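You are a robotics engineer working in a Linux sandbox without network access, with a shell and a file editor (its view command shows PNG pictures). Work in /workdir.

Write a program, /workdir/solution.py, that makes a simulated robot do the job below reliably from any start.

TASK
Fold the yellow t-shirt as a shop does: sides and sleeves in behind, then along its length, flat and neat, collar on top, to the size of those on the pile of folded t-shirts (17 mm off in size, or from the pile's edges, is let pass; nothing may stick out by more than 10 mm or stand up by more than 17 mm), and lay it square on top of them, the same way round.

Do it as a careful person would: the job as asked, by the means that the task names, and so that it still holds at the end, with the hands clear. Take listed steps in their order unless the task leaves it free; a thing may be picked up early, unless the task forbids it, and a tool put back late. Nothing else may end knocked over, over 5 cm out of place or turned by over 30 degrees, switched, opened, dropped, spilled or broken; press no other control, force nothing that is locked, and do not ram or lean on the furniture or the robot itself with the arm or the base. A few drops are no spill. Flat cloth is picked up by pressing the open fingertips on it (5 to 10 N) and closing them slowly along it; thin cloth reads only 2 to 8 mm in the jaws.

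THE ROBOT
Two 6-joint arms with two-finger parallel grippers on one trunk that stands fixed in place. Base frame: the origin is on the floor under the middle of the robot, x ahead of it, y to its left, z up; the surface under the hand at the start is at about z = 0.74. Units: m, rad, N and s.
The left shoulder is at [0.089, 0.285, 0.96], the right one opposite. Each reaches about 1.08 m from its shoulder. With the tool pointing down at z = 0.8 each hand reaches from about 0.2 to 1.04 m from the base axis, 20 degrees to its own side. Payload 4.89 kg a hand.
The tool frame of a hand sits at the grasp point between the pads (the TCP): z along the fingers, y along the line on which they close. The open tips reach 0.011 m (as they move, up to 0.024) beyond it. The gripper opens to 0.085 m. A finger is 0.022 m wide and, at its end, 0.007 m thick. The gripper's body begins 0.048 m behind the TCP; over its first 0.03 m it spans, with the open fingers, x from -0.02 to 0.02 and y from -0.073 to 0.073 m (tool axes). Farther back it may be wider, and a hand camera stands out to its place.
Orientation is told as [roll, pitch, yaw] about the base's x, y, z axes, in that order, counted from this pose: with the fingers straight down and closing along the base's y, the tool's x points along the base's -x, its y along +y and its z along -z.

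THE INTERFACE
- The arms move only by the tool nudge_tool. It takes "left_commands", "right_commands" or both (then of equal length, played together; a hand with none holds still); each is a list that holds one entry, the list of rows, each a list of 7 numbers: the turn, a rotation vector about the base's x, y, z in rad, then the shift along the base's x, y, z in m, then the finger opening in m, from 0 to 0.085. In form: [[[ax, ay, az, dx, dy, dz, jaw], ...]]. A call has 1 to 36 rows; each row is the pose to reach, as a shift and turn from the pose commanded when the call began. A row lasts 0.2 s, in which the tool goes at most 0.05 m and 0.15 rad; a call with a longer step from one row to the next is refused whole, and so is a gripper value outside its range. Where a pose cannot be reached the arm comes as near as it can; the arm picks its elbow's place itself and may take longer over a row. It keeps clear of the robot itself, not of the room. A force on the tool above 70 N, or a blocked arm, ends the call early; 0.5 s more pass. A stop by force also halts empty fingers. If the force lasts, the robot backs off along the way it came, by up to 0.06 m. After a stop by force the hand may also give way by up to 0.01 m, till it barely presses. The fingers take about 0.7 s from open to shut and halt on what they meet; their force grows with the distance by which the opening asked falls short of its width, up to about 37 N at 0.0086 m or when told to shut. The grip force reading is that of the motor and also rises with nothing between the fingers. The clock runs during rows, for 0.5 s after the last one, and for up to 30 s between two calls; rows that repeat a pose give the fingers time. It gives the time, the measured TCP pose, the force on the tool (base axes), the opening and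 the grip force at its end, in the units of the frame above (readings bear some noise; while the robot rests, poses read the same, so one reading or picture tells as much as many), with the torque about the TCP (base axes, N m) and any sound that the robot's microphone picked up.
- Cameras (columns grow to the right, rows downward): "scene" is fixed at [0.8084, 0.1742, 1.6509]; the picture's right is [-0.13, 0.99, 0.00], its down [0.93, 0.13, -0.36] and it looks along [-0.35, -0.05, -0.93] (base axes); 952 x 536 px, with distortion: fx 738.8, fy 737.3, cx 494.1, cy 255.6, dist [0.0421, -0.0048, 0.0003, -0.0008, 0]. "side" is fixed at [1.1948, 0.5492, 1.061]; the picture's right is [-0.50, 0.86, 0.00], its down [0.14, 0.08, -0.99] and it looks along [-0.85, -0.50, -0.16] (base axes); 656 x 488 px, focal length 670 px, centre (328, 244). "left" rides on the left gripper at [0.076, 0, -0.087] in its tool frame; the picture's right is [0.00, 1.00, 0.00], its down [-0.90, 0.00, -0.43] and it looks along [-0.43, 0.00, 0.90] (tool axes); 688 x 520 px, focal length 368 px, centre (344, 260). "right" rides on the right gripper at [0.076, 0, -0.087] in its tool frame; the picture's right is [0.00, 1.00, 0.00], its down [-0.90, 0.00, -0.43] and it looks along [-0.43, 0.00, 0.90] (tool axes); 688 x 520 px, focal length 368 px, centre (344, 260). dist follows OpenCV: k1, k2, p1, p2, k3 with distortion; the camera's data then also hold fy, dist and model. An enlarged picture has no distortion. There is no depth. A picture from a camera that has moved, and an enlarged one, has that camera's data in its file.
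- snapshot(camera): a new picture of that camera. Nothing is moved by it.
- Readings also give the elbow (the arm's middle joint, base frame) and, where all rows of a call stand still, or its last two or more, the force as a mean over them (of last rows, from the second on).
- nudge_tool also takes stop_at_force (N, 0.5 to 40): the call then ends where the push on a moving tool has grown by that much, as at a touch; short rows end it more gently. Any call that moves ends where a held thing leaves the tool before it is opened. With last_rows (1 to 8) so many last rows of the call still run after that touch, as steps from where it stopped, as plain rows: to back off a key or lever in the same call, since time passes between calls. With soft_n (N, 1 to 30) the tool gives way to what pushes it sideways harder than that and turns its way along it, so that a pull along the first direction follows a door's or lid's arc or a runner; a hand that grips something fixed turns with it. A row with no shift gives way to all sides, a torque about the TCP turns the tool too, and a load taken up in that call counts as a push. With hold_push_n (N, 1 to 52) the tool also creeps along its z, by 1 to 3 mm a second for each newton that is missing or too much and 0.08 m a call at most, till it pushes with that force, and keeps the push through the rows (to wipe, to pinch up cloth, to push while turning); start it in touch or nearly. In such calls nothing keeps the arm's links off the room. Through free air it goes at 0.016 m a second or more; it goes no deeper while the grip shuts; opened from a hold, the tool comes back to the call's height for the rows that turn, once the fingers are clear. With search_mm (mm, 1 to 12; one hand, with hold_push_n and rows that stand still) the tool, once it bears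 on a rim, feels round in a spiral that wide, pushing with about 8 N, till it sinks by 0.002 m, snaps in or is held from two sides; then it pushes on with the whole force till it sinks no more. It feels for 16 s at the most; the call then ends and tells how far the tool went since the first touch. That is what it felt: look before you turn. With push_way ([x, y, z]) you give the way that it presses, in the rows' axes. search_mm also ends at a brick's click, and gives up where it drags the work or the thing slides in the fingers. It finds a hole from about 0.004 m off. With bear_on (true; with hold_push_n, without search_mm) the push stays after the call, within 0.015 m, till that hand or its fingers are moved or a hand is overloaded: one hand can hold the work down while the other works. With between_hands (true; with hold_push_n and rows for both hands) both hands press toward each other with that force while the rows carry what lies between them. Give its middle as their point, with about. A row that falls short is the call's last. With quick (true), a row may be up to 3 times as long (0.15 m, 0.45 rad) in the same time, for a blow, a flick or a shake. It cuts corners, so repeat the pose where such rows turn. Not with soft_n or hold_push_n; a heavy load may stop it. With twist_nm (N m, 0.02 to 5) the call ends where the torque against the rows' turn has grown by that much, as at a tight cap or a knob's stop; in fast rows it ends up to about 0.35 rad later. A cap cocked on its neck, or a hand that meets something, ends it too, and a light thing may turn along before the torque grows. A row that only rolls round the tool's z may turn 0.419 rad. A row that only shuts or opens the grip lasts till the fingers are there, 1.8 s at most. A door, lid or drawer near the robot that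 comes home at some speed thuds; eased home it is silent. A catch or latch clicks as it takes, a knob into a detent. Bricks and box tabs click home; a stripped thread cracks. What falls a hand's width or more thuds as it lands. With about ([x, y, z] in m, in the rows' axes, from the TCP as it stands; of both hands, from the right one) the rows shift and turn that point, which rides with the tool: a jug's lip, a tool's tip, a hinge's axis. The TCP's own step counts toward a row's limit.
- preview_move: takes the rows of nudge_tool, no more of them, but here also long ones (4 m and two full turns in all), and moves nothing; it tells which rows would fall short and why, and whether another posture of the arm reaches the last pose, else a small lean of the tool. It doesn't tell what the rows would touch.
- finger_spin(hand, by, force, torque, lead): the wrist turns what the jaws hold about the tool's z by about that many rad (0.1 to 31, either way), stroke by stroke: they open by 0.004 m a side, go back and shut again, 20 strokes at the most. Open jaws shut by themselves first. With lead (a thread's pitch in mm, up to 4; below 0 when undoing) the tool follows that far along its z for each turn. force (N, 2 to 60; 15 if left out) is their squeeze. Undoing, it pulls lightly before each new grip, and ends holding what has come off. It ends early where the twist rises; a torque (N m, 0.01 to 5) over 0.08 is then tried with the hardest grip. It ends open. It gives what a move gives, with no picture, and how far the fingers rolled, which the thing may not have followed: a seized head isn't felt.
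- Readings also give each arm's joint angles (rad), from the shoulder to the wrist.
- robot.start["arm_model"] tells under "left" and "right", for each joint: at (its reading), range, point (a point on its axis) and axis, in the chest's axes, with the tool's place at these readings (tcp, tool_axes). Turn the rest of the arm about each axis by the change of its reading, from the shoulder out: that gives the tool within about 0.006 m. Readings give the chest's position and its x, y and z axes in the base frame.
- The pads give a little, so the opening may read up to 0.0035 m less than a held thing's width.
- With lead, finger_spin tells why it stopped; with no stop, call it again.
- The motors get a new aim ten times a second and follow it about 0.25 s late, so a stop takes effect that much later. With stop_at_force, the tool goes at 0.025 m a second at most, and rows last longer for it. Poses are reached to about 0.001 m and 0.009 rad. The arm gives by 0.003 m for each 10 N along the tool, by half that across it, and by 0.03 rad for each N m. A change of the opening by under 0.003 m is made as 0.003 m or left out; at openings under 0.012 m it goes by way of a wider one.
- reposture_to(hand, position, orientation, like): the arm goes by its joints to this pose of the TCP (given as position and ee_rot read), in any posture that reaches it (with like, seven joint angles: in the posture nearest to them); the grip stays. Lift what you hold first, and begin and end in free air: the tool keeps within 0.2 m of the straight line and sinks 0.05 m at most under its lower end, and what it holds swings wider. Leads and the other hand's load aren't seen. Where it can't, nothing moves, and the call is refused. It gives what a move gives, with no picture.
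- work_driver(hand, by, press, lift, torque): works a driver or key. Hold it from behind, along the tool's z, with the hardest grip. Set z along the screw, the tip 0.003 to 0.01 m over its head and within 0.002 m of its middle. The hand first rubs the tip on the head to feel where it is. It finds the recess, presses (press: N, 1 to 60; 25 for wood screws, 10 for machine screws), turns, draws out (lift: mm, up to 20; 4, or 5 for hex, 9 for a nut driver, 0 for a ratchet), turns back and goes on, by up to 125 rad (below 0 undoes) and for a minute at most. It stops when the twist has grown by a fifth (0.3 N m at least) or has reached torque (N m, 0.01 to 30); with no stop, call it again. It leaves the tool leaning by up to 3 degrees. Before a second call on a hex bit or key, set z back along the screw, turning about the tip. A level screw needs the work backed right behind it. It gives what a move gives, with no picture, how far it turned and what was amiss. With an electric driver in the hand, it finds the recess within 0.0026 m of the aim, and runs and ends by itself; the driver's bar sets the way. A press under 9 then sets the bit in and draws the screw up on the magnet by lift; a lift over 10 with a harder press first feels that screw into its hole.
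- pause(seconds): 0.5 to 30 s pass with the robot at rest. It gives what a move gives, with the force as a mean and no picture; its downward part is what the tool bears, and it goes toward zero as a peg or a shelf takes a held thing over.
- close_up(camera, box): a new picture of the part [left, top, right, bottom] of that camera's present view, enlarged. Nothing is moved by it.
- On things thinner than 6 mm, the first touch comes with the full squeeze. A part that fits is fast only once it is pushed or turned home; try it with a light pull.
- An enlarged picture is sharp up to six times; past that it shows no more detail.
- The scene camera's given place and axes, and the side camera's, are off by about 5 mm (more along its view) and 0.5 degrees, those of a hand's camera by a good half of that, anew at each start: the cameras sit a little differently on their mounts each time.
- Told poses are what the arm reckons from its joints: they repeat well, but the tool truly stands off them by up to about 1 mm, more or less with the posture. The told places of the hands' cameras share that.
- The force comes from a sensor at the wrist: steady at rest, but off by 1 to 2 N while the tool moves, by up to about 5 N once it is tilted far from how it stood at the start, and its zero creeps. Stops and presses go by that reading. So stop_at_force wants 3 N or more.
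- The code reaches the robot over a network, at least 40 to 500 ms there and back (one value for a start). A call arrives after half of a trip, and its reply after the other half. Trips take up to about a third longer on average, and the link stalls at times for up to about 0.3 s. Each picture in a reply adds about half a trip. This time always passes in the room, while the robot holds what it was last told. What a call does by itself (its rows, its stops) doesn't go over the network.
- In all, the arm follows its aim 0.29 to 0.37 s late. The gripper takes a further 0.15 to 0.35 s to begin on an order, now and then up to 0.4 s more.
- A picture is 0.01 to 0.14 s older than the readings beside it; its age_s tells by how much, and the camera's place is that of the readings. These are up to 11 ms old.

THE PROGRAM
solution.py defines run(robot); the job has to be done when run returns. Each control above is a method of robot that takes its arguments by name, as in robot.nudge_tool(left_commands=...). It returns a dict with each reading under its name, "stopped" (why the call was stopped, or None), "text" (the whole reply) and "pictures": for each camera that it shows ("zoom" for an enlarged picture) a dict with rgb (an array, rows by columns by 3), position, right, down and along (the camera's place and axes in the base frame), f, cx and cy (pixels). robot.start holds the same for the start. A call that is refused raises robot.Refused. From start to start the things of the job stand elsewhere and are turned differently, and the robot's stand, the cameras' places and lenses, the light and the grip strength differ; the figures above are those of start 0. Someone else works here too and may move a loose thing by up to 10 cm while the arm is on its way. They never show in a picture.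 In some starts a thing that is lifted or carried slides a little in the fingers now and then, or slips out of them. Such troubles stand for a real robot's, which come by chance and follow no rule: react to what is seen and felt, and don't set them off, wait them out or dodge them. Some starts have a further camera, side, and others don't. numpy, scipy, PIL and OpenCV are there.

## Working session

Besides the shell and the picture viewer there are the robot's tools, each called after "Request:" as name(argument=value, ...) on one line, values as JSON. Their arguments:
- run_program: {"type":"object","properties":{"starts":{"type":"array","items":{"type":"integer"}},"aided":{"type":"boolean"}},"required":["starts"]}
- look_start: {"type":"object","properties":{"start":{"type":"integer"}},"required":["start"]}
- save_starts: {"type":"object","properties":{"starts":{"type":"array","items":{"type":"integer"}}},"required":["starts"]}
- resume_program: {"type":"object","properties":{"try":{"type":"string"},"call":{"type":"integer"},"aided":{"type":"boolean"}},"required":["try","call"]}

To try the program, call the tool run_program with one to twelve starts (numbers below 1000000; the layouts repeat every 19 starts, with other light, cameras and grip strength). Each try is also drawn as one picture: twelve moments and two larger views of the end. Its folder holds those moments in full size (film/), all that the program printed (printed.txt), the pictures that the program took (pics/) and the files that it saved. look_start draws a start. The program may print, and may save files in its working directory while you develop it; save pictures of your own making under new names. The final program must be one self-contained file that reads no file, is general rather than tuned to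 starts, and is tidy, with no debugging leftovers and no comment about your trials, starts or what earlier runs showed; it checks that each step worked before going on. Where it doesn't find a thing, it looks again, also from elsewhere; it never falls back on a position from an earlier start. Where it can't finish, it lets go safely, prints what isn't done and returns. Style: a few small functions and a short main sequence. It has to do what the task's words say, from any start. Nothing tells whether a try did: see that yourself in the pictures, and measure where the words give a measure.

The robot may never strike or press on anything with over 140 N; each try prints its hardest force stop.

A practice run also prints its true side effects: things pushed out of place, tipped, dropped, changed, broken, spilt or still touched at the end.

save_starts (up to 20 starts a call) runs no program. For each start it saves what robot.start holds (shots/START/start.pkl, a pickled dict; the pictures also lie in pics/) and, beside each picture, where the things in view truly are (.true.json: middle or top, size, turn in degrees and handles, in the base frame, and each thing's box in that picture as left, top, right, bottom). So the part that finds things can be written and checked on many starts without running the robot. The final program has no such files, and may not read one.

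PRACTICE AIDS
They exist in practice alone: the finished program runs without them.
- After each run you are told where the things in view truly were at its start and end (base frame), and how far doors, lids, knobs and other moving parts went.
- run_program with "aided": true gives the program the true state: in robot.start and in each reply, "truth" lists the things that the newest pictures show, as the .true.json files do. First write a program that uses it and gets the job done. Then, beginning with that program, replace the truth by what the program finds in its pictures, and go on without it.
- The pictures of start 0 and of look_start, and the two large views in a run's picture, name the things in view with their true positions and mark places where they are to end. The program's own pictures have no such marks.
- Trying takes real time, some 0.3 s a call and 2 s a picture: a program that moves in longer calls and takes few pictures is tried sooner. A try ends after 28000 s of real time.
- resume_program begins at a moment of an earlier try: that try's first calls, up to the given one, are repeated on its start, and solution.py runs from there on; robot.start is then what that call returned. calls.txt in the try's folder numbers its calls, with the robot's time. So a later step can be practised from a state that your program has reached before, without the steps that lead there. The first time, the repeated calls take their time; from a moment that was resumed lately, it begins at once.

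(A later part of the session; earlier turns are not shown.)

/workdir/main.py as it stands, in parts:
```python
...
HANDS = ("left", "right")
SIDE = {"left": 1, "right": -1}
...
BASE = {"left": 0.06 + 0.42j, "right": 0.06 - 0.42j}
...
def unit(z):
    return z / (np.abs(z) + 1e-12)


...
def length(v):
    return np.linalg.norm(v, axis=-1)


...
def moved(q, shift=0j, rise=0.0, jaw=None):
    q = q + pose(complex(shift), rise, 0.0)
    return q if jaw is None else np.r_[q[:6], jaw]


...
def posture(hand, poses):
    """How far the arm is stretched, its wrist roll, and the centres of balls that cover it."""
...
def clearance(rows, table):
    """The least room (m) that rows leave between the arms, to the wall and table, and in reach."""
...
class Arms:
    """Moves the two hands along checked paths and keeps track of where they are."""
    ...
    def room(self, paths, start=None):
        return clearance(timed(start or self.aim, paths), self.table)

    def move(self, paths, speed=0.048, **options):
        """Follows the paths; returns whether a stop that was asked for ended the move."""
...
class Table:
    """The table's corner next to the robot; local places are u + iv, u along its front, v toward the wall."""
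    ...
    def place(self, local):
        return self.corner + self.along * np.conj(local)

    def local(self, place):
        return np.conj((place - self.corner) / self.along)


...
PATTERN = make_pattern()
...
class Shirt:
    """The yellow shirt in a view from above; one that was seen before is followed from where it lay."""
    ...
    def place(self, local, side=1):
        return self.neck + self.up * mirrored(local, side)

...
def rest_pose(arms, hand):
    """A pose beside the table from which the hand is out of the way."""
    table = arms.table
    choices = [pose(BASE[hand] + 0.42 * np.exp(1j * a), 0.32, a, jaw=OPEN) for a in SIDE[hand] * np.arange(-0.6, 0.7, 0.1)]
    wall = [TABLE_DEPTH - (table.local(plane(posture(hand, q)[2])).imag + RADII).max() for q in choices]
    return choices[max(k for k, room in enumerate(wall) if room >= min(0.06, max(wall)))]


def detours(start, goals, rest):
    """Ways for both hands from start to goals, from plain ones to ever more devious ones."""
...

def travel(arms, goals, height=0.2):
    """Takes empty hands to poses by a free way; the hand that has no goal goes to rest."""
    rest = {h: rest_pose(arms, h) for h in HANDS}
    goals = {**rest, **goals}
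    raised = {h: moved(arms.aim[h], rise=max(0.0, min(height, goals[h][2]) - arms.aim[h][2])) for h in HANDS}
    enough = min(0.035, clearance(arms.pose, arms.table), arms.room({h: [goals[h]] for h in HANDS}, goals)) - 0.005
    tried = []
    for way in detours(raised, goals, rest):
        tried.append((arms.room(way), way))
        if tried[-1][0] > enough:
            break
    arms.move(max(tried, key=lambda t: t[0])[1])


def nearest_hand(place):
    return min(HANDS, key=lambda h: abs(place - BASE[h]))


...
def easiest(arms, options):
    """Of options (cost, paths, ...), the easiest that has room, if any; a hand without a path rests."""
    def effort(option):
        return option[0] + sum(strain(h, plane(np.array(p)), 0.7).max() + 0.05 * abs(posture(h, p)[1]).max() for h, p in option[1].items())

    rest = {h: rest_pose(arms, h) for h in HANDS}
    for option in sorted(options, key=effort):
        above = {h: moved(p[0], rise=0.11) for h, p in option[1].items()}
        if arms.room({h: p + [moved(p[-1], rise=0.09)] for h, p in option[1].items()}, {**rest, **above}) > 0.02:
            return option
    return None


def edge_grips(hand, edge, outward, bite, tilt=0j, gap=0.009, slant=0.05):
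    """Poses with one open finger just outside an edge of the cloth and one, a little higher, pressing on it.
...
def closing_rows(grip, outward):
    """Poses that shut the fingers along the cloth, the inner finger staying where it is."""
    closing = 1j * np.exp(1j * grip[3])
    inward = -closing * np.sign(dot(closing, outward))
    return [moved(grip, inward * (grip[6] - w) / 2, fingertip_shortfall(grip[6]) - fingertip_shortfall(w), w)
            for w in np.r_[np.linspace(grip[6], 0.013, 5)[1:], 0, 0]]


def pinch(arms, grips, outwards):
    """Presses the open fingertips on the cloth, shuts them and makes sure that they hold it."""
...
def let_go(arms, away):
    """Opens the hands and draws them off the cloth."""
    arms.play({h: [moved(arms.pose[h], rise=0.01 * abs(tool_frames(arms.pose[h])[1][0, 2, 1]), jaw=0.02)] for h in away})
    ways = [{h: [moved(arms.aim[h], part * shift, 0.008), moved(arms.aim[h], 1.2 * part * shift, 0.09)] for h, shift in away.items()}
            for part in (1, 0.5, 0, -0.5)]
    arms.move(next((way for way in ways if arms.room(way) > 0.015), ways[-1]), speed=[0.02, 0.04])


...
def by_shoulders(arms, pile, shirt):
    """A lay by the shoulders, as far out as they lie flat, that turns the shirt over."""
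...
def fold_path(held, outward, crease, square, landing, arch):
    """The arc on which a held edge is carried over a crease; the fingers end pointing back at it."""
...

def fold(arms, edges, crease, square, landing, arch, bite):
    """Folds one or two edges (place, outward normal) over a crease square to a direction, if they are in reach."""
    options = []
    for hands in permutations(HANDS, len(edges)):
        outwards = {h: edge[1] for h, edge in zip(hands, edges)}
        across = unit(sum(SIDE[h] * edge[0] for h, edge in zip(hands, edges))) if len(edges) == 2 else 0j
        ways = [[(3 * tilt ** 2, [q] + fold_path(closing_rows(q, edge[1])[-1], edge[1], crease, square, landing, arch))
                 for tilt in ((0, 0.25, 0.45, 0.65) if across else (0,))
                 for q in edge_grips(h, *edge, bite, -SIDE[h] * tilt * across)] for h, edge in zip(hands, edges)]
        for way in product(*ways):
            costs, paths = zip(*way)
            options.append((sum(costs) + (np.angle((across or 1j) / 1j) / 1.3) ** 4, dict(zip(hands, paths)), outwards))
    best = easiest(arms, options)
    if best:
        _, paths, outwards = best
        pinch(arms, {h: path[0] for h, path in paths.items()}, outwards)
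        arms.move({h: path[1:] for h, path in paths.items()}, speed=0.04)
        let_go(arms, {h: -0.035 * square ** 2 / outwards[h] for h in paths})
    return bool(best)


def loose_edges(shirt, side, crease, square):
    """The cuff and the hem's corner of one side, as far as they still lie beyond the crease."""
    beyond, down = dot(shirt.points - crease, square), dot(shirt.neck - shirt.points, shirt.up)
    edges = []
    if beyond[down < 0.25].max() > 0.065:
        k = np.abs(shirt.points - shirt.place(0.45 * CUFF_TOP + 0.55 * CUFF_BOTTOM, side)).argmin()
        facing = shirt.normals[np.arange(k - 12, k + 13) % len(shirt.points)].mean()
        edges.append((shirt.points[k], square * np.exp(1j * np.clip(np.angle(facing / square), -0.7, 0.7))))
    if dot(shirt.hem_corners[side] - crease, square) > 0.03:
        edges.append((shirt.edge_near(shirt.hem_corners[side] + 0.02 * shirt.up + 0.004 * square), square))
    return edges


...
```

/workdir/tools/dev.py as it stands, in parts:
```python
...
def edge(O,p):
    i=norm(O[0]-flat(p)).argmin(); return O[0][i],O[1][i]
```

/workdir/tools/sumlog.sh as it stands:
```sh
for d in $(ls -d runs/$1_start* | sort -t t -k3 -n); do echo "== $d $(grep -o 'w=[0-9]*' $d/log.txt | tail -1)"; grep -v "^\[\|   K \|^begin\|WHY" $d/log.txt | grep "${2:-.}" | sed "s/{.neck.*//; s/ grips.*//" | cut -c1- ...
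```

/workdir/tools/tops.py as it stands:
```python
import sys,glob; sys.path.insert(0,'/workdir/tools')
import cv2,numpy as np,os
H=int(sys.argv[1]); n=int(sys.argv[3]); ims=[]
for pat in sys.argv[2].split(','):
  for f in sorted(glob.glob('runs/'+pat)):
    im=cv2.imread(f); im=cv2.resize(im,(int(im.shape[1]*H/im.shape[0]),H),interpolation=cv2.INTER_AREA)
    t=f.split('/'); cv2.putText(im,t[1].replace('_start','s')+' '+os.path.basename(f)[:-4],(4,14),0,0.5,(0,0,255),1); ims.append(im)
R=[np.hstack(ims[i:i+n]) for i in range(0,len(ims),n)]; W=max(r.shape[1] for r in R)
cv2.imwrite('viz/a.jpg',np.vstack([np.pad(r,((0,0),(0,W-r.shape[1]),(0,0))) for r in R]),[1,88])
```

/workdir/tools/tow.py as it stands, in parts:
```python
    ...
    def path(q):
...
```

View /workdir/runs/026_start12/film.png

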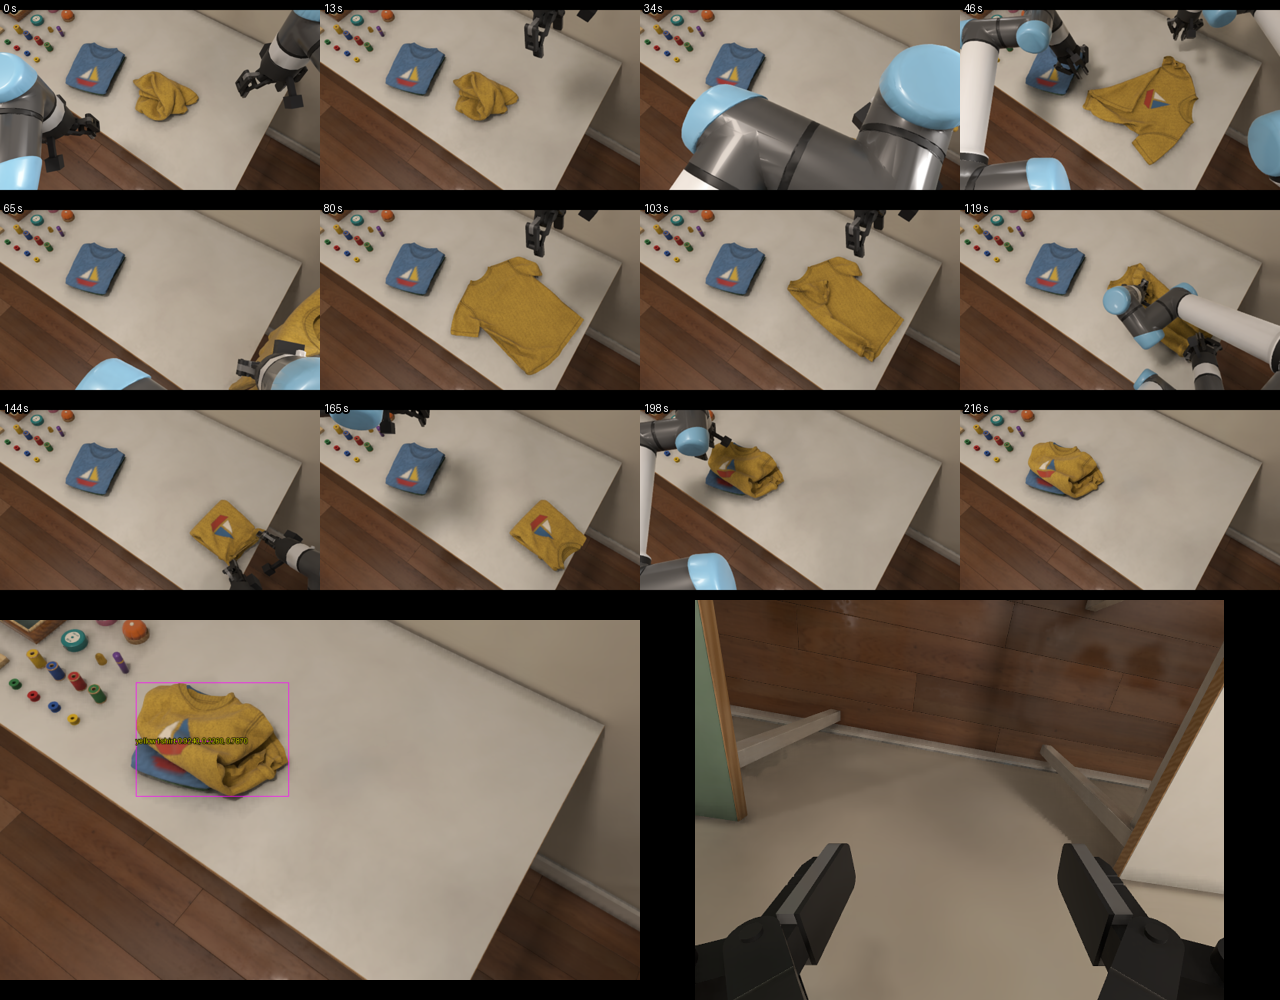

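```bash
cd /workdir; for st in 2 3 4 10 12 13; do echo $st; grep "stack" runs/026_start$st/log.txt | sed -n '2,5p;10p' | cut -c1-130; done; grep -h "j0.0" runs/022_start15/log.txt | cut -c1-150 | head -20; cat shots/3/pics/*scene*.true.json | python3 -c "
import json,sys
for t in json.load(sys.stdin)['things']:
    if 'shirt' in t['name']: print(t)"; tail -3 runs/026_start2/log.txt; cat runs/026_start2/calls.txt | tail -25 | cut -c1-100
```

```text
2
[76 t=161.2 w=1371] pinch<stack | l [0.6119, -0.1951, 0.7656] F[-0.8, 1.1, 6.4] j0.0568 
[77 t=163.1 w=1394] pinch<stack | l [0.5915, -0.1772, 0.7725] F[2.4, -1.5, 10.7] j0.0052 
[78 t=170.5 w=1456] stack | l [0.8682, 0.381, 0.8235] F[-0.5, -1.2, 0.2] j0.0048 
[79 t=172.1 w=1471] let_go<stack | l [0.8681, 0.3811, 0.8248] F[0.0, -0.1, 0.6] j0.0196 
[84 t=183.4 w=1509] stack | l [0.86, 0.3966, 0.88] F[-0.1, -0.1, -0.7] j0.0508 
3
[76 t=163.1 w=1336] pinch<stack | l [0.6604, -0.2236, 0.7656] F[-1.6, 0.9, 11.7] j0.058 
[77 t=165.0 w=1364] pinch<stack | l [0.6418, -0.2059, 0.7723] F[1.3, -1.3, 14.0] j0.0108 
[78 t=173.2 w=1449] stack | l [1.0042, 0.3411, 0.841] F[-1.3, -0.8, -0.2] j0.0092 
[79 t=174.1 w=1461] stack | l [1.0148, 0.3492, 0.8177] F[-3.8, -2.1, 7.0] j0.0088 
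[84 t=184.3 w=1515] press<stack | l [1.0152, 0.3624, 0.8153] F[-0.8, -0.4, 2.2] j0.0588 stopped in row 7 (left hand): the force on
4
[86 t=187.0 w=1450] pinch<stack | l [0.6262, -0.2189, 0.7659] F[-1.2, 0.3, 9.1] j0.0572 
[87 t=190.3 w=1492] pinch<stack | l [0.6084, -0.1972, 0.7729] F[-2.6, 0.4, 13.2] j0.0076 
[88 t=198.6 w=1579] stack | l [0.9464, 0.2869, 0.8244] F[-1.1, -0.3, 0.8] j0.0067 
[89 t=200.2 w=1593] let_go<stack | l [0.946, 0.2869, 0.8246] F[-0.7, -0.2, -0.5] j0.02 
[94 t=211.4 w=1641] stack | l [0.9392, 0.3032, 0.8819] F[-0.7, -0.2, 0.0] j0.0508 
10
[100 t=241.4 w=1628] pinch<stack | l [0.5866, -0.149, 0.7654] F[-2.3, 1.0, 12.3] j0.058 
[101 t=243.7 w=1648] pinch<stack | l [0.5748, -0.1257, 0.7726] F[1.2, -3.8, 15.4] j0.0065 
[102 t=251.9 w=1721] stack | l [0.9489, 0.2896, 0.8198] F[-1.0, -2.1, 2.8] j0.0059 
[103 t=253.4 w=1736] let_go<stack | l [0.9492, 0.29, 0.8183] F[0.9, 0.3, 0.9] j0.02 
[108 t=265.0 w=1793] stack | l [0.9414, 0.3052, 0.8798] F[0.5, -0.6, -0.9] j0.0504 
12
[76 t=174.0 w=1374] pinch<stack | l [0.6276, -0.2465, 0.7661] F[0.3, 0.6, 11.0] j0.0588 
[77 t=176.8 w=1409] pinch<stack | l [0.612, -0.2245, 0.7731] F[0.8, -0.7, 14.7] j0.007 
[78 t=184.8 w=1473] stack | l [0.969, 0.3111, 0.8481] F[0.2, -0.6, -0.2] j0.0048 
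[79 t=186.0 w=1483] stack | l [0.9756, 0.3244, 0.8224] F[-0.1, -0.6, 0.5] j0.0048 
[84 t=196.2 w=1528] press<stack | l [0.9676, 0.3354, 0.8101] F[0.0, 0.2, 3.1] j0.0507 stopped in row 8 (left hand): the force on t
13
[184 t=439.7 w=2236] pinch<stack | l [0.6265, -0.2196, 0.7646] F[-2.1, 2.1, 9.1] j0.0573 
[185 t=442.6 w=2261] pinch<stack | l [0.6164, -0.1942, 0.772] F[-1.1, 0.9, 13.2] j0.0066 
[186 t=451.7 w=2330] stack | l [0.9772, 0.2571, 0.8739] F[-0.6, -0.2, -0.9] j0.0059 
[187 t=453.3 w=2344] stack | l [1.0035, 0.2706, 0.8235] F[-0.3, -1.0, -0.3] j0.0059 
[192 t=465.0 w=2401] press<stack | l [1.0068, 0.2838, 0.8137] F[-2.0, 0.5, 2.2] j0.0503 stopped in row 8 (left hand): the force on
[1 t=157.3 w=251]  | l [0.8353, 0.2996, 0.8888] F[0.0, 0.5, -0.7] j0.0044 
[3 t=159.0 w=284]  | l [0.9001, 0.3355, 0.8893] F[-0.7, 0.6, -0.7] j0.0044 
[5 t=160.7 w=319]  | l [0.9351, 0.3548, 0.823] F[-1.3, 0.2, 1.0] j0.0048 
[7 t=162.4 w=347] let_go | l [0.9362, 0.3547, 0.8228] F[-0.4, 0.6, 0.7] j0.0196 
[8 t=164.0 w=365] let_go | l [0.9542, 0.3672, 0.9125] F[-0.4, 0.3, -0.8] j0.0196 
[10 t=166.8 w=376] travel<pile_view | l [0.8468, 0.3293, 1.0338] F[-0.2, 0.6, 0.1] j0.0852 | r [0.4068, -0.6565, 1.0839] F[0.0, 0.0, 0.0] j0.0852 
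[12 t=169.3 w=380] travel<relief | l [0.8906, 0.2784, 1.0465] F[-0.3, 1.2, -0.1] j0.0852 | r [0.4063, -0.6571, 1.084] F[0.4, 0.1, -0.4] j0.0852 
[14 t=171.4 w=383] travel<relief | l [0.896, 0.3221, 1.0467] F[0.3, 0.8, 0.1] j0.0852 | r [0.4066, -0.6568, 1.084] F[-0.3, 0.0, -0.1] j0.0852 
[16 t=172.7 w=386] travel<relief | l [0.9006, 0.3666, 1.0468] F[-0.1, 0.4, -0.1] j0.0852 | r [0.4063, -0.657, 1.084] F[0.1, -0.3, 0.1] j0.0852 
{'name': 'yellow t-shirt', 'centre': [0.713, 0.102, 0.766], 'corners': [[0.674, 0.212, 0.745], [0.612, 0.104, 0.771], [0.7, -0.033, 0.747], [0.821, 0.141, 0.748]], 'top_z': 0.813, 'own_corners': [[0.718, 0.084, 0.741], [0.744, 0.146, 0.741], [0.759, 0.185, 0.745], [0.694, 0.005, 0.741]], 'lies_open': 0.24, 'neck': [0.804, 0.171, 0.741], 'box': [361, 201, 547, 345]}
   RESULT off (up,side) mm (5.7-8.6j) turn 2.5 misfit 27
   PRINT misfit 0.027114968960329694
[91 t=197.7 w=1523] travel | l [0.4066, 0.657, 1.085] F[0.2, -0.1, -0.5] j0.0848 | r [0.4065, -0.6569, 1.0844] F[-0.1, -0.1, -0.2] j0.0852 
67 146.6 s nudge_tool
68 146.7 s snapshot
69 149.0 s nudge_tool
70 149.1 s snapshot
71 152.7 s nudge_tool
72 152.8 s snapshot
73 154.3 s nudge_tool
74 154.4 s snapshot
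75 159.4 s nudge_tool
76 161.2 s nudge_tool
77 163.1 s nudge_tool
78 170.5 s nudge_tool
79 172.1 s nudge_tool
80 174.5 s nudge_tool
81 178.4 s nudge_tool
82 179.5 s nudge_tool
83 181.8 s nudge_tool
84 183.4 s nudge_tool
85 187.4 s nudge_tool
86 187.5 s snapshot
87 189.2 s nudge_tool
88 189.3 s snapshot
89 193.2 s nudge_tool
90 193.3 s snapshot
91 197.7 s nudge_tool
```

```bash
cd /workdir; for st in 2 4 10 12 13; do echo $st; python3 - <<EOF
import re,numpy as np
L=open('runs/026_start$st/log.txt').read().split('\n')
def K(i):
    while not L[i].startswith('      K'): i-=1
    m=re.match(r'\s+K (.*) n (.*) top (\S+) open \S+ c (.*)',L[i]); return np.array(eval(m[1])),np.array(eval(m[2])),float(m[3]),np.array(eval(m[4]))
for name in('BOX strip','BOX bundle','BOX onpile'):
    i=[k for k,l in enumerate(L) if name in l][-1]; c,n,top,m=K(i)
    z=lambda p:p[...,0]+1j*p[...,1]
    up=z(n)-z(m); up/=abs(up)
    print(name,'corners',np.round(1000*(z(c)-z(n))/up),'z',np.round(1000*(c[:,2]-.74)),'mid',np.round(1000*(z(m)-z(n))/up),round(1000*(m[2]-.74)),'neck z',round(1000*(n[2]-.74)),'top',round(1000*(top-.74)))
EOF
done; grep -h "pinch<fold" runs/026_start2/log.txt | cut -c1-200; python3 tools/tops.py 500 '026_start2/top0[678]*,026_start13/top[12][089]_[sbo][tun]*,026_start10/top*_[sbo][tun]*' 3
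```

```text
2
BOX strip corners [-378.-48.j -390.+17.j -127.+35.j  -87.+17.j] z [10. 21.  5. 27.] mid (-182+0j) 9 neck z 2 top 45
BOX bundle corners [ -36.+31.j  -31.-32.j -114.-29.j -152.+32.j] z [ 9. 10. 21. 15.] mid (-107-0j) 15 neck z 2 top 38
BOX onpile corners [ -22.+24.j  -40.-56.j -120.-45.j -144.+50.j] z [50. 52. 63. 53.] mid (-107+0j) 54 neck z 43 top 85
4
BOX strip corners [-366.-41.j -400.+35.j  -90. -8.j  -40.-30.j] z [12. 15. 14. 18.] mid (-181-0j) 9 neck z 2 top 46
BOX bundle corners [ -37.+38.j  -16.-46.j -123. -8.j  -80.+76.j] z [ 9. 11.  5.  7.] mid (-103-0j) 17 neck z 3 top 45
BOX onpile corners [ -23.+51.j  -53.-88.j -139.-20.j  -73.+87.j] z [54. 50. 46. 41.] mid (-108+0j) 57 neck z 43 top 100
10
BOX strip corners [-400.-29.j -404. +9.j  -84.-38.j -101.+23.j] z [12. 17.  5. 21.] mid (-191+0j) 8 neck z 2 top 38
BOX bundle corners [ -14. +3.j  -21.-19.j  -77.+38.j -111.+17.j] z [ 9. 10. 33. 10.] mid (-105-0j) 15 neck z 14 top 47
BOX onpile corners [  -9. -4.j  -19.-37.j  -73.+38.j -105.+15.j] z [51. 47. 66. 49.] mid (-100+0j) 55 neck z 55 top 82
12
BOX strip corners [-382.-12.j -378.+41.j  -82.-49.j  -99.-22.j] z [15. 22. 15. 34.] mid (-183+0j) 9 neck z 2 top 41
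BOX bundle corners [ -49.+20.j  -53.-29.j  -73.+49.j -100.+51.j] z [10. 13. 23.  9.] mid (-106-0j) 16 neck z 2 top 46
BOX onpile corners [ -89.-105.j -140.-102.j  -67. -75.j  -57. +88.j] z [18. 17. 51. 42.] mid (-107+0j) 47 neck z 43 top 98
13
BOX strip corners [-406.-32.j -401.+17.j  -67.-25.j  -99.+25.j] z [18. 21. 11. 54.] mid (-191+0j) 8 neck z 2 top 54
BOX bundle corners [-26.+10.j -33.-33.j -59.+35.j -90.-22.j] z [16.  9. 24.  5.] mid (-106+0j) 14 neck z 5 top 37
BOX onpile corners [-21.+12.j -39.-47.j -55.+35.j -86.-22.j] z [53. 50. 60. 46.] mid (-103-0j) 55 neck z 43 top 80
[37 t=84.8 w=874] travel<pinch<fold | l [0.5516, 0.1197, 0.8733] F[0.1, 0.0, -0.1] j0.0372 | r [0.413, -0.0722, 0.8731] F[-0.1, -0.3, -0.6] j0.0368 
[38 t=86.6 w=892] pinch<fold<fold_sides | l [0.5525, 0.1202, 0.7652] F[0.2, -0.3, 4.5] j0.0372 | r [0.4129, -0.0726, 0.764] F[-0.4, -0.4, 3.1] j0.0368 
[39 t=88.5 w=941] pinch<fold<fold_sides | l [0.5669, 0.1078, 0.7671] F[-1.7, 1.2, 7.9] j0.0036 | r [0.4263, -0.0846, 0.766] F[-0.9, 0.9, 5.1] j0.0029 
[47 t=106.4 w=1064] travel<pinch<fold | l [0.831, -0.143, 0.8747] F[1.5, 0.3, 0.1] j0.036 | r [0.6219, -0.2729, 0.873] F[0.5, -0.2, 0.1] j0.0376 
[48 t=108.2 w=1076] pinch<fold<fold_sides | l [0.8317, -0.1438, 0.7663] F[1.5, 0.5, 3.2] j0.036 | r [0.6216, -0.2729, 0.7642] F[0.3, 0.2, 3.1] j0.0376 
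[49 t=110.8 w=1116] pinch<fold<fold_sides | l [0.8283, -0.1261, 0.7677] F[0.9, -1.1, 4.0] j0.0032 | r [0.6094, -0.2597, 0.7663] F[0.6, -0.9, 4.2] j0.0029 
[57 t=126.8 w=1202] travel<pinch<fold | l [0.7164, 0.15, 0.8726] F[0.2, -2.5, 0.4] j0.0456 | r [0.824, 0.0535, 0.8728] F[0.1, -0.2, -0.3] j0.0456 
[58 t=128.6 w=1210] pinch<fold<fold_length | l [0.7171, 0.1503, 0.7653] F[0.6, -1.7, 8.2] j0.0456 | r [0.8244, 0.0545, 0.7642] F[0.3, 0.2, 3.1] j0.0456 
[59 t=130.5 w=1238] pinch<fold<fold_length | l [0.7022, 0.1349, 0.7686] F[1.7, -0.7, 8.9] j0.0048 | r [0.8089, 0.0383, 0.7673] F[1.5, 0.7, 2.8] j0.0036 
```

View /workdir/viz/a.jpg

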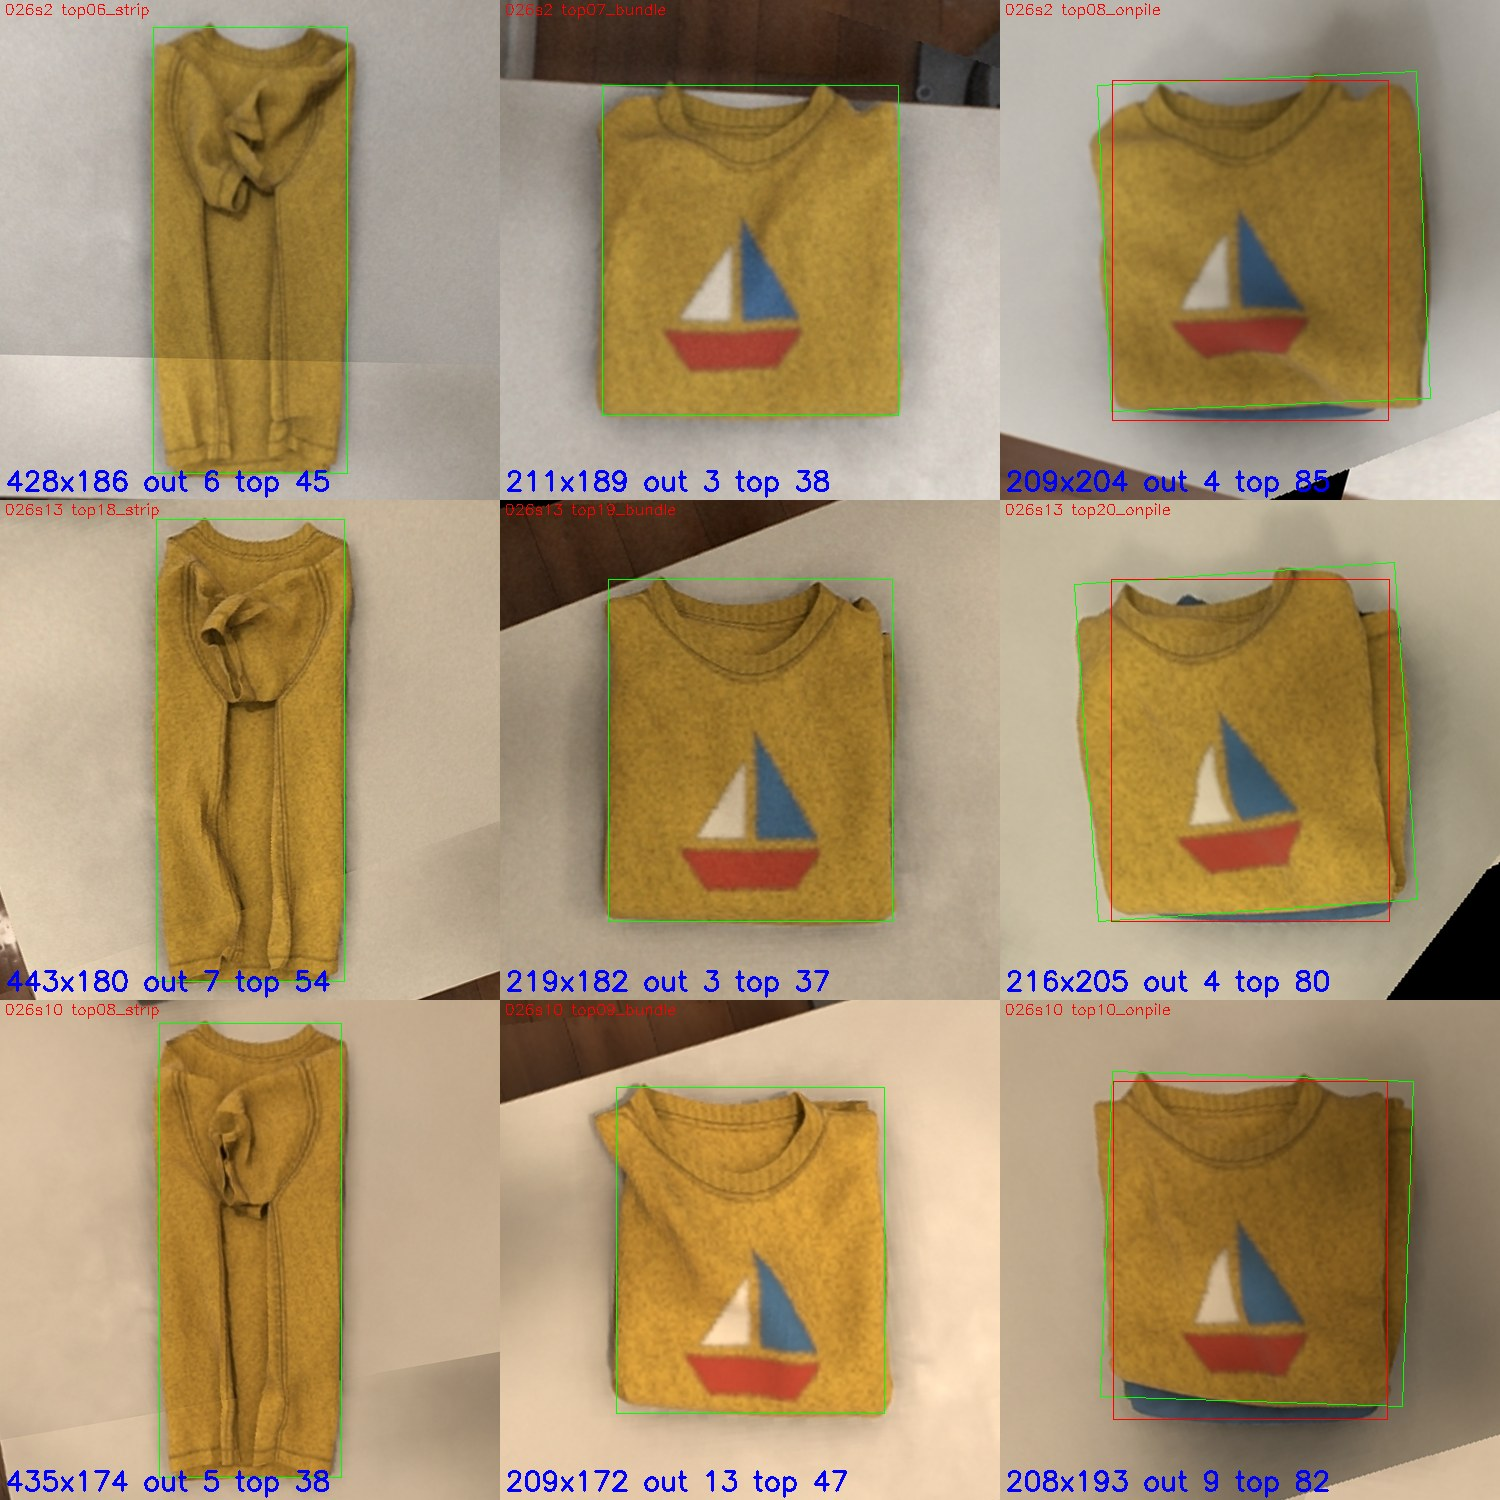

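```bash
cd /workdir; cp main.py tools/main_v26.py
python3 - <<'EOF'
s=open('main.py').read()
a=s.index("def travel(arms"); b=s.index("def nearest_hand")
s=s[:a]+'''def free_way(arms, goals, height=0.2):
    """The room on a good way of empty hands to poses, and that way; a hand that has no goal goes to rest."""
    rest = {h: rest_pose(arms, h) for h in HANDS}
    goals = {**rest, **goals}
    raised = {h: moved(arms.aim[h], rise=max(0.0, min(height, goals[h][2]) - arms.aim[h][2])) for h in HANDS}
    enough = min(0.035, clearance(arms.pose, arms.table), arms.room({h: [goals[h]] for h in HANDS}, goals)) - 0.005
    tried = []
    for way in detours(raised, goals, rest):
        tried.append((arms.room(way), way))
        if tried[-1][0] > enough:
            break
    return max(tried, key=lambda t: t[0])


def travel(arms, goals, height=0.2):
    arms.move(free_way(arms, goals, height)[1])


'''+s[b:]
s=s.replace('''        if arms.room({h: p + [moved(p[-1], rise=0.09)] for h, p in option[1].items()}, {**rest, **above}) > 0.02:
            return option
''','''        if arms.room({h: p + [moved(p[-1], rise=0.09)] for h, p in option[1].items()}, {**rest, **above}) > 0.02:
            if all(free_way(arms, {h: moved(p[k], rise=0.11) for h, p in option[1].items()})[0] > 0.017 for k in (0, -1)):
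                return option
''')
a=s.index("def fold(arms"); b=s.index("def loose_edges")
s=s[:a]+'''def plan_fold(arms, edges, crease, square, landing, arch, bite):
    """The easiest way, if any, to fold one or two edges (place, outward normal) over a crease square to a direction."""
    options = []
    for hands in permutations(HANDS, len(edges)):
        outwards = {h: edge[1] for h, edge in zip(hands, edges)}
        across = unit(sum(SIDE[h] * edge[0] for h, edge in zip(hands, edges))) if len(edges) == 2 else 0j
        ways = [[(3 * tilt ** 2, [q] + fold_path(closing_rows(q, edge[1])[-1], edge[1], crease, square, landing, arch))
                 for tilt in ((0, 0.25, 0.45, 0.65) if across else (0,))
                 for q in edge_grips(h, *edge, bite, -SIDE[h] * tilt * across)] for h, edge in zip(hands, edges)]
        for way in product(*ways):
            costs, paths = zip(*way)
            options.append((sum(costs) + (np.angle((across or 1j) / 1j) / 1.3) ** 4, dict(zip(hands, paths)), outwards, square))
    return easiest(arms, options)


def fold(arms, plan):
    _, paths, outwards, square = plan
    pinch(arms, {h: path[0] for h, path in paths.items()}, outwards)
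    arms.move({h: path[1:] for h, path in paths.items()}, speed=0.04)
    let_go(arms, {h: -0.035 * square ** 2 / outwards[h] for h in paths})


'''+s[b:]
open('main.py','w').write(s)
EOF
cat > /tmp/map.py <<'EOF'
import sys,time,pickle; sys.path[:0]=['/workdir','/workdir/tools']
from main import *
from multiprocessing import Pool
def table(i):
    s=pickle.load(open(f'/workdir/shots/{i}/start.pkl','rb')); return s,Table([s['pictures'][c] for c in ('scene','left','right')])
if __name__=='__main__':
  for i in range(19):
    s,t=table(i); print(i,'ang %.0f'%np.degrees(np.angle(t.along)),'L',np.round(t.local(BASE['left']),2),'R',np.round(t.local(BASE['right']),2),'side' in s['pictures'])
EOF
python3 /tmp/map.py
```

```text
0 ang 45 L (0.16-0.46j) R (-0.44+0.14j) True
1 ang 45 L (0.15-0.5j) R (-0.44+0.09j) True
2 ang 45 L (0.16-0.46j) R (-0.44+0.13j) True
3 ang 46 L (0.16-0.51j) R (-0.44+0.08j) True
4 ang 44 L (0.14-0.5j) R (-0.45+0.1j) True
5 ang 0 L (-0.17-0.63j) R (-0.17+0.21j) True
6 ang 0 L (-0.17-0.37j) R (-0.17+0.47j) True
7 ang 0 L (-0.17-0.47j) R (-0.17+0.37j) True
8 ang 0 L (-0.23-0.67j) R (-0.23+0.17j) True
9 ang 0 L (-0.17-0.67j) R (-0.17+0.17j) True
10 ang 44 L (0.14-0.45j) R (-0.45+0.15j) True
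11 ang 45 L (0.16-0.55j) R (-0.44+0.04j) True
12 ang 45 L (0.16-0.55j) R (-0.44+0.04j) True
13 ang 45 L (0.16-0.55j) R (-0.44+0.04j) True
14 ang 44 L (0.14-0.35j) R (-0.45+0.25j) True
15 ang 45 L (0.16-0.47j) R (-0.44+0.13j) True
16 ang 45 L (0.15-0.56j) R (-0.45+0.03j) True
17 ang 46 L (0.16-0.55j) R (-0.44+0.04j) True
18 ang 0 L (-0.23-0.67j) R (-0.23+0.17j) True
```

```bash
cd /workdir; cat > /tmp/map2.py <<'EOF'
import sys,time,pickle; sys.path[:0]=['/workdir','/workdir/tools','/tmp']
from main import *
import main
from map import table
main.free_way=lambda *a:(1,None)
def job(i):
    s,t=table(i); arms=Arms(SimpleNamespace(start=s),t); out=[f'layout {i}']
    for v in (0.12,0.18,0.24,0.30):
        line=f' v={v:.2f} '
        for a in (-20,-10,0,10,20,30,45,160,170,180,190,200,225):
            d=np.exp(1j*np.radians(a)); c=0.25+1j*v
            if v-0.21*abs(d.imag)-0.09*abs(d.real)<-0.01: line+=f'{a:4d}:  -  '; continue
            up=t.along*np.conj(d); centre=t.place(c)
            edges=[(centre+up*(0.195+0.075j*side),up) for side in (1,-1)]
            p=plan_fold(arms,edges,centre-0.035*up,up,0.025,0.5,0.036)
            line+=f'{a:4d}:'+('%4.2f '%max(length(np.array(q)[0,4:6]) for q in p[1].values()) if p else '  x  ')
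        out.append(line)
    return '\n'.join(out)
from multiprocessing import Pool
with Pool(2) as P:
    for r in P.imap(job,[3,12,14,6,7,5,9,8]): print(r,flush=True)
EOF
OMP_NUM_THREADS=1 python3 /tmp/map2.py
```

```text
layout 3
 v=0.12  -20:  -   -10:0.45    0:0.25   10:0.25   20:  -    30:  -    45:  -   160:  -   170:0.25  180:0.25  190:0.25  200:  -   225:  -  
 v=0.18  -20:0.45  -10:0.45    0:0.45   10:0.25   20:0.25   30:0.25   45:  -   160:0.25  170:0.25  180:0.25  190:0.25  200:0.25  225:  -  
 v=0.24  -20:0.45  -10:0.45    0:0.65   10:0.65   20:0.25   30:0.25   45:0.25  160:0.25  170:0.25  180:0.25  190:0.25  200:0.25  225:0.25 
 v=0.30  -20:0.65  -10:0.65    0:0.65   10:0.45   20:0.45   30:0.25   45:0.26  160:0.25  170:0.25  180:0.25  190:0.25  200:0.25  225:0.45 
layout 12
 v=0.12  -20:  -   -10:0.45    0:0.25   10:0.25   20:  -    30:  -    45:  -   160:  -   170:0.25  180:0.25  190:0.25  200:  -   225:  -  
 v=0.18  -20:0.45  -10:0.45    0:0.45   10:0.25   20:0.25   30:0.25   45:  -   160:0.25  170:0.25  180:0.25  190:0.25  200:0.25  225:  -  
 v=0.24  -20:0.65  -10:0.45    0:0.65   10:0.65   20:0.45   30:0.25   45:0.25  160:0.25  170:0.25  180:0.25  190:0.25  200:0.25  225:0.25 
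 v=0.30  -20:0.65  -10:0.65    0:0.65   10:0.45   20:0.65   30:0.45   45:0.45  160:0.25  170:0.25  180:0.25  190:0.25  200:0.25  225:0.25 
layout 14
 v=0.12  -20:  -   -10:0.45    0:0.25   10:0.25   20:  -    30:  -    45:  -   160:  -   170:0.25  180:0.25  190:0.25  200:  -   225:  -  
 v=0.18  -20:0.45  -10:0.25    0:0.25   10:0.25   20:0.25   30:0.25   45:  -   160:0.25  170:0.25  180:0.25  190:0.25  200:0.25  225:  -  
 v=0.24  -20:0.45  -10:0.45    0:0.25   10:0.25   20:0.25   30:0.25   45:0.25  160:0.25  170:0.25  180:0.25  190:0.25  200:0.25  225:0.45 
 v=0.30  -20:0.45  -10:0.45    0:0.25   10:0.25   20:0.25   30:0.25   45:0.25  160:0.25  170:0.25  180:0.25  190:0.25  200:0.25  225:  x  
layout 6
 v=0.12  -20:  -   -10:0.45    0:0.25   10:0.25   20:  -    30:  -    45:  -   160:  -   170:0.25  180:0.25  190:0.25  200:  -   225:  -  
 v=0.18  -20:  x   -10:  x     0:0.45   10:0.25   20:0.25   30:0.25   45:  -   160:0.25  170:0.25  180:0.25  190:0.25  200:0.25  225:  -  
 v=0.24  -20:0.65  -10:  x     0:  x    10:0.45   20:0.25   30:0.25   45:0.27  160:0.25  170:0.25  180:0.25  190:0.25  200:0.25  225:  x  
 v=0.30  -20:0.45  -10:0.65    0:  x    10:  x    20:0.45   30:0.54   45:0.48  160:0.25  170:0.25  180:0.25  190:0.25  200:0.45  225:  x  
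layout 7
 v=0.12  -20:  -   -10:  x     0:0.45   10:0.25   20:  -    30:  -    45:  -   160:  -   170:0.25  180:0.25  190:0.25  200:  -   225:  -  
 v=0.18  -20:0.65  -10:0.65    0:  x    10:0.45   20:0.25   30:0.30   45:  -   160:0.25  170:0.25  180:0.25  190:0.25  200:0.25  225:  -  
 v=0.24  -20:0.45  -10:0.65    0:  x    10:  x    20:0.35   30:0.50   45:  x   160:0.25  170:0.25  180:0.25  190:0.25  200:0.25  225:  x  
 v=0.30  -20:0.45  -10:0.45    0:0.65   10:  x    20:  x    30:  x    45:  x   160:0.25  170:0.25  180:0.25  190:0.25  200:0.45  225:  x  
layout 5
 v=0.12  -20:  -   -10:0.45    0:0.65   10:  x    20:  -    30:  -    45:  -   160:  -   170:0.25  180:0.25  190:0.25  200:  -   225:  -  
 v=0.18  -20:0.45  -10:0.45    0:0.45   10:  x    20:  x    30:  x    45:  -   160:0.25  170:0.25  180:0.25  190:0.25  200:0.25  225:  -  
 v=0.24  -20:0.45  -10:0.45    0:0.49   10:  x    20:  x    30:  x    45:  x   160:0.45  170:0.25  180:0.25  190:  x   200:  x   225:  x  
 v=0.30  -20:0.29  -10:0.50    0:  x    10:  x    20:  x    30:  x    45:  x   160:0.25  170:0.25  180:  x   190:  x   200:  x   225:  x  
layout 9
 v=0.12  -20:  -   -10:0.45    0:0.45   10:  x    20:  -    30:  -    45:  -   160:  -   170:0.25  180:0.25  190:0.25  200:  -   225:  -  
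 v=0.18  -20:0.45  -10:0.45    0:0.47   10:0.67   20:  x    30:  x    45:  -   160:0.45  170:0.25  180:0.25  190:0.45  200:  x   225:  -  
 v=0.24  -20:0.27  -10:0.47    0:0.68   10:  x    20:  x    30:  x    45:  x   160:0.25  170:0.25  180:  x   190:  x   200:  x   225:  x  
 v=0.30  -20:0.50  -10:  x     0:  x    10:  x    20:  x    30:  x    45:  x   160:0.36  170:  x   180:  x   190:  x   200:  x   225:  x  
layout 8
 v=0.12  -20:  -   -10:0.45    0:0.65   10:  x    20:  -    30:  -    45:  -   160:  -   170:0.25  180:0.25  190:0.25  200:  -   225:  -  
 v=0.18  -20:0.45  -10:0.40    0:0.58   10:  x    20:  x    30:  x    45:  -   160:0.25  170:0.25  180:0.45  190:  x   200:  x   225:  -  
 v=0.24  -20:0.41  -10:0.69    0:  x    10:  x    20:  x    30:  x    45:  x   160:0.25  170:0.45  180:  x   190:  x   200:  x   225:  x  
 v=0.30  -20:0.69  -10:  x     0:  x    10:  x    20:  x    30:  x    45:  x   160:  x   170:  x   180:  x   190:  x   200:  x   225:  x  
```

```bash
cd /workdir; cat > /tmp/lay.py <<'EOF'
import sys,time,pickle; sys.path[:0]=['/workdir','/workdir/tools','/tmp']
import hooks
from hooks import *
from map import table
hooks.say=print
def fake(t,neck,a,face):
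    up=t.along*np.conj(np.exp(1j*np.radians(a))); s=Shirt.__new__(Shirt); s.neck=t.place(neck); s.up=up; s.points=s.neck+up*PATTERN.points; s.face_up=face; return s
for i in (6,7,5,9,8):
    s,t=table(i); arms=Arms(SimpleNamespace(start=s),t); pile=pickle.load(open(f'/workdir/runs/025_start{i}/seen.pkl','rb'))['pile']
    sh=fake(t,0.1+0.3j,170,True)
    real=main.lay_choices
    def lc(*a):
        r=real(*a); print('   choices',[(round(float(c),1),complex(np.round(t.local(e),2)),int(np.degrees(np.angle(np.conj(f/t.along))))) for c,e,f,_ in r[:4]]); return r
    main.lay_choices=lc
    rc=main.clearance
    p=by_shoulders(arms,pile,sh); main.lay_choices=real
    print(i,p and (p.cost,t.local(p.end)))
    if not p:
        for side in(1,-1):
            e=sh.place(-.063+.17j,side); n=sh.up*np.exp(.53j*side)
            for h in HANDS:
                g=edge_grips(h,e,n,.028); print('  ',h,np.round(t.local(e),2),[(q[3:6].round(2).tolist(),posture(h,q)[1].round(2)) for q in g])
EOF
cd /tmp && python3 /tmp/lay.py
```

```text
   choices [(2.9, (0.24+0.42j), 120), (2.9, (0.24+0.41j), 120), (2.9, (0.24+0.42j), 124), (2.9, (0.26+0.42j), 120)]
   choices [(0.0, (0.48+0.26j), -24), (0.1, (0.48+0.27j), -24), (0.1, (0.48+0.26j), -29), (0.2, (0.45+0.24j), -35)]
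6 None
   left (0.19+0.46j) [([-0.87, 0.04, 0.03], array([0.15])), ([-4.01, 0.04, 0.03], array([-2.99]))]
   right (0.19+0.46j) [([-0.87, 0.04, 0.03], array([-0.51])), ([2.28, 0.04, 0.03], array([2.63]))]
   left (0.13+0.12j) [([-1.93, 0.05, -0.02], array([-1.14])), ([1.22, 0.05, -0.02], array([2.]))]
   right (0.13+0.12j) [([1.22, 0.05, -0.02], array([0.65])), ([-1.93, 0.05, -0.02], array([-2.49]))]
   choices [(3.2, (0.2+0.38j), 135), (3.2, (0.2+0.39j), 135), (3.3, (0.21+0.41j), 130), (3.4, (0.24+0.41j), 120)]
   choices [(0.3, (0.42+0.24j), -35), (0.3, (0.42+0.23j), -35), (0.5, (0.4+0.21j), -40), (0.6, (0.38+0.2j), -45)]
7 None
   left (0.19+0.46j) [([-0.87, 0.29, -0.26], array([0.19])), ([-4.01, 0.29, -0.26], array([-2.95]))]
   right (0.19+0.46j) [([-0.87, 0.04, 0.03], array([-0.27])), ([2.28, 0.04, 0.03], array([2.87]))]
   left (0.13+0.12j) [([-1.93, 0.05, -0.02], array([-1.04])), ([1.22, 0.05, -0.02], array([2.1]))]
   right (0.13+0.12j) [([1.22, 0.05, -0.02], array([0.86])), ([-1.93, 0.05, -0.02], array([-2.28]))]
   choices [(4.7, (0.16+0.35j), 145), (4.7, (0.15+0.35j), 145), (4.9, (0.15+0.35j), 150), (5.0, (0.16+0.36j), 140)]
   choices [(3.0, (0.4+0.24j), -24), (3.0, (0.42+0.26j), -20), (3.2, (0.42+0.24j), -20), (3.5, (0.39+0.24j), -24)]
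5 None
   left (0.19+0.46j) []
   right (0.19+0.46j) [([-0.87, 0.04, 0.03], array([0.05])), ([-4.01, 0.04, 0.03], array([-3.09]))]
   left (0.13+0.12j) [([-1.93, 0.05, -0.02], array([-0.9])), ([1.22, 0.05, -0.02], array([2.24]))]
   right (0.13+0.12j) [([1.22, 0.05, -0.02], array([1.36])), ([-1.93, 0.05, -0.02], array([-1.79]))]
   choices [(6.0, (0.14+0.32j), 150), (6.1, (0.14+0.34j), 150), (6.4, (0.15+0.34j), 150), (6.8, (0.16+0.34j), 150)]
   choices [(6.0, (0.39+0.23j), -20), (6.1, (0.39+0.23j), -24), (6.8, (0.42+0.21j), -24), (7.6, (0.4+0.23j), -24)]
9 None
   left (0.19+0.46j) []
   right (0.19+0.46j) [([-0.87, 0.04, 0.03], array([0.1])), ([-4.01, 0.04, 0.03], array([-3.04]))]
   left (0.13+0.12j) [([-1.93, 0.05, -0.02], array([-0.88])), ([1.22, 0.05, -0.02], array([2.26]))]
   right (0.13+0.12j) [([1.22, 0.05, -0.02], array([1.52])), ([-1.93, 0.05, -0.02], array([-1.62]))]
   choices [(7.2, (0.14+0.32j), 150), (7.4, (0.14+0.34j), 150), (7.7, (0.14+0.3j), 155), (8.0, (0.12+0.34j), 150)]
   choices [(8.7, (0.38+0.21j), -24), (8.9, (0.39+0.2j), -24), (9.9, (0.39+0.18j), -29), (10.8, (0.38+0.2j), -20)]
8 None
   left (0.19+0.46j) []
   right (0.19+0.46j) [([-0.87, 0.04, 0.03], array([0.01])), ([2.28, 0.04, 0.03], array([-3.13]))]
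   left (0.13+0.12j) [([-1.93, 0.05, -0.02], array([-0.93])), ([1.22, 0.05, -0.02], array([2.21]))]
   right (0.13+0.12j) [([1.22, 0.05, -0.02], array([1.46])), ([-1.93, 0.05, -0.02], array([-1.68]))]
```

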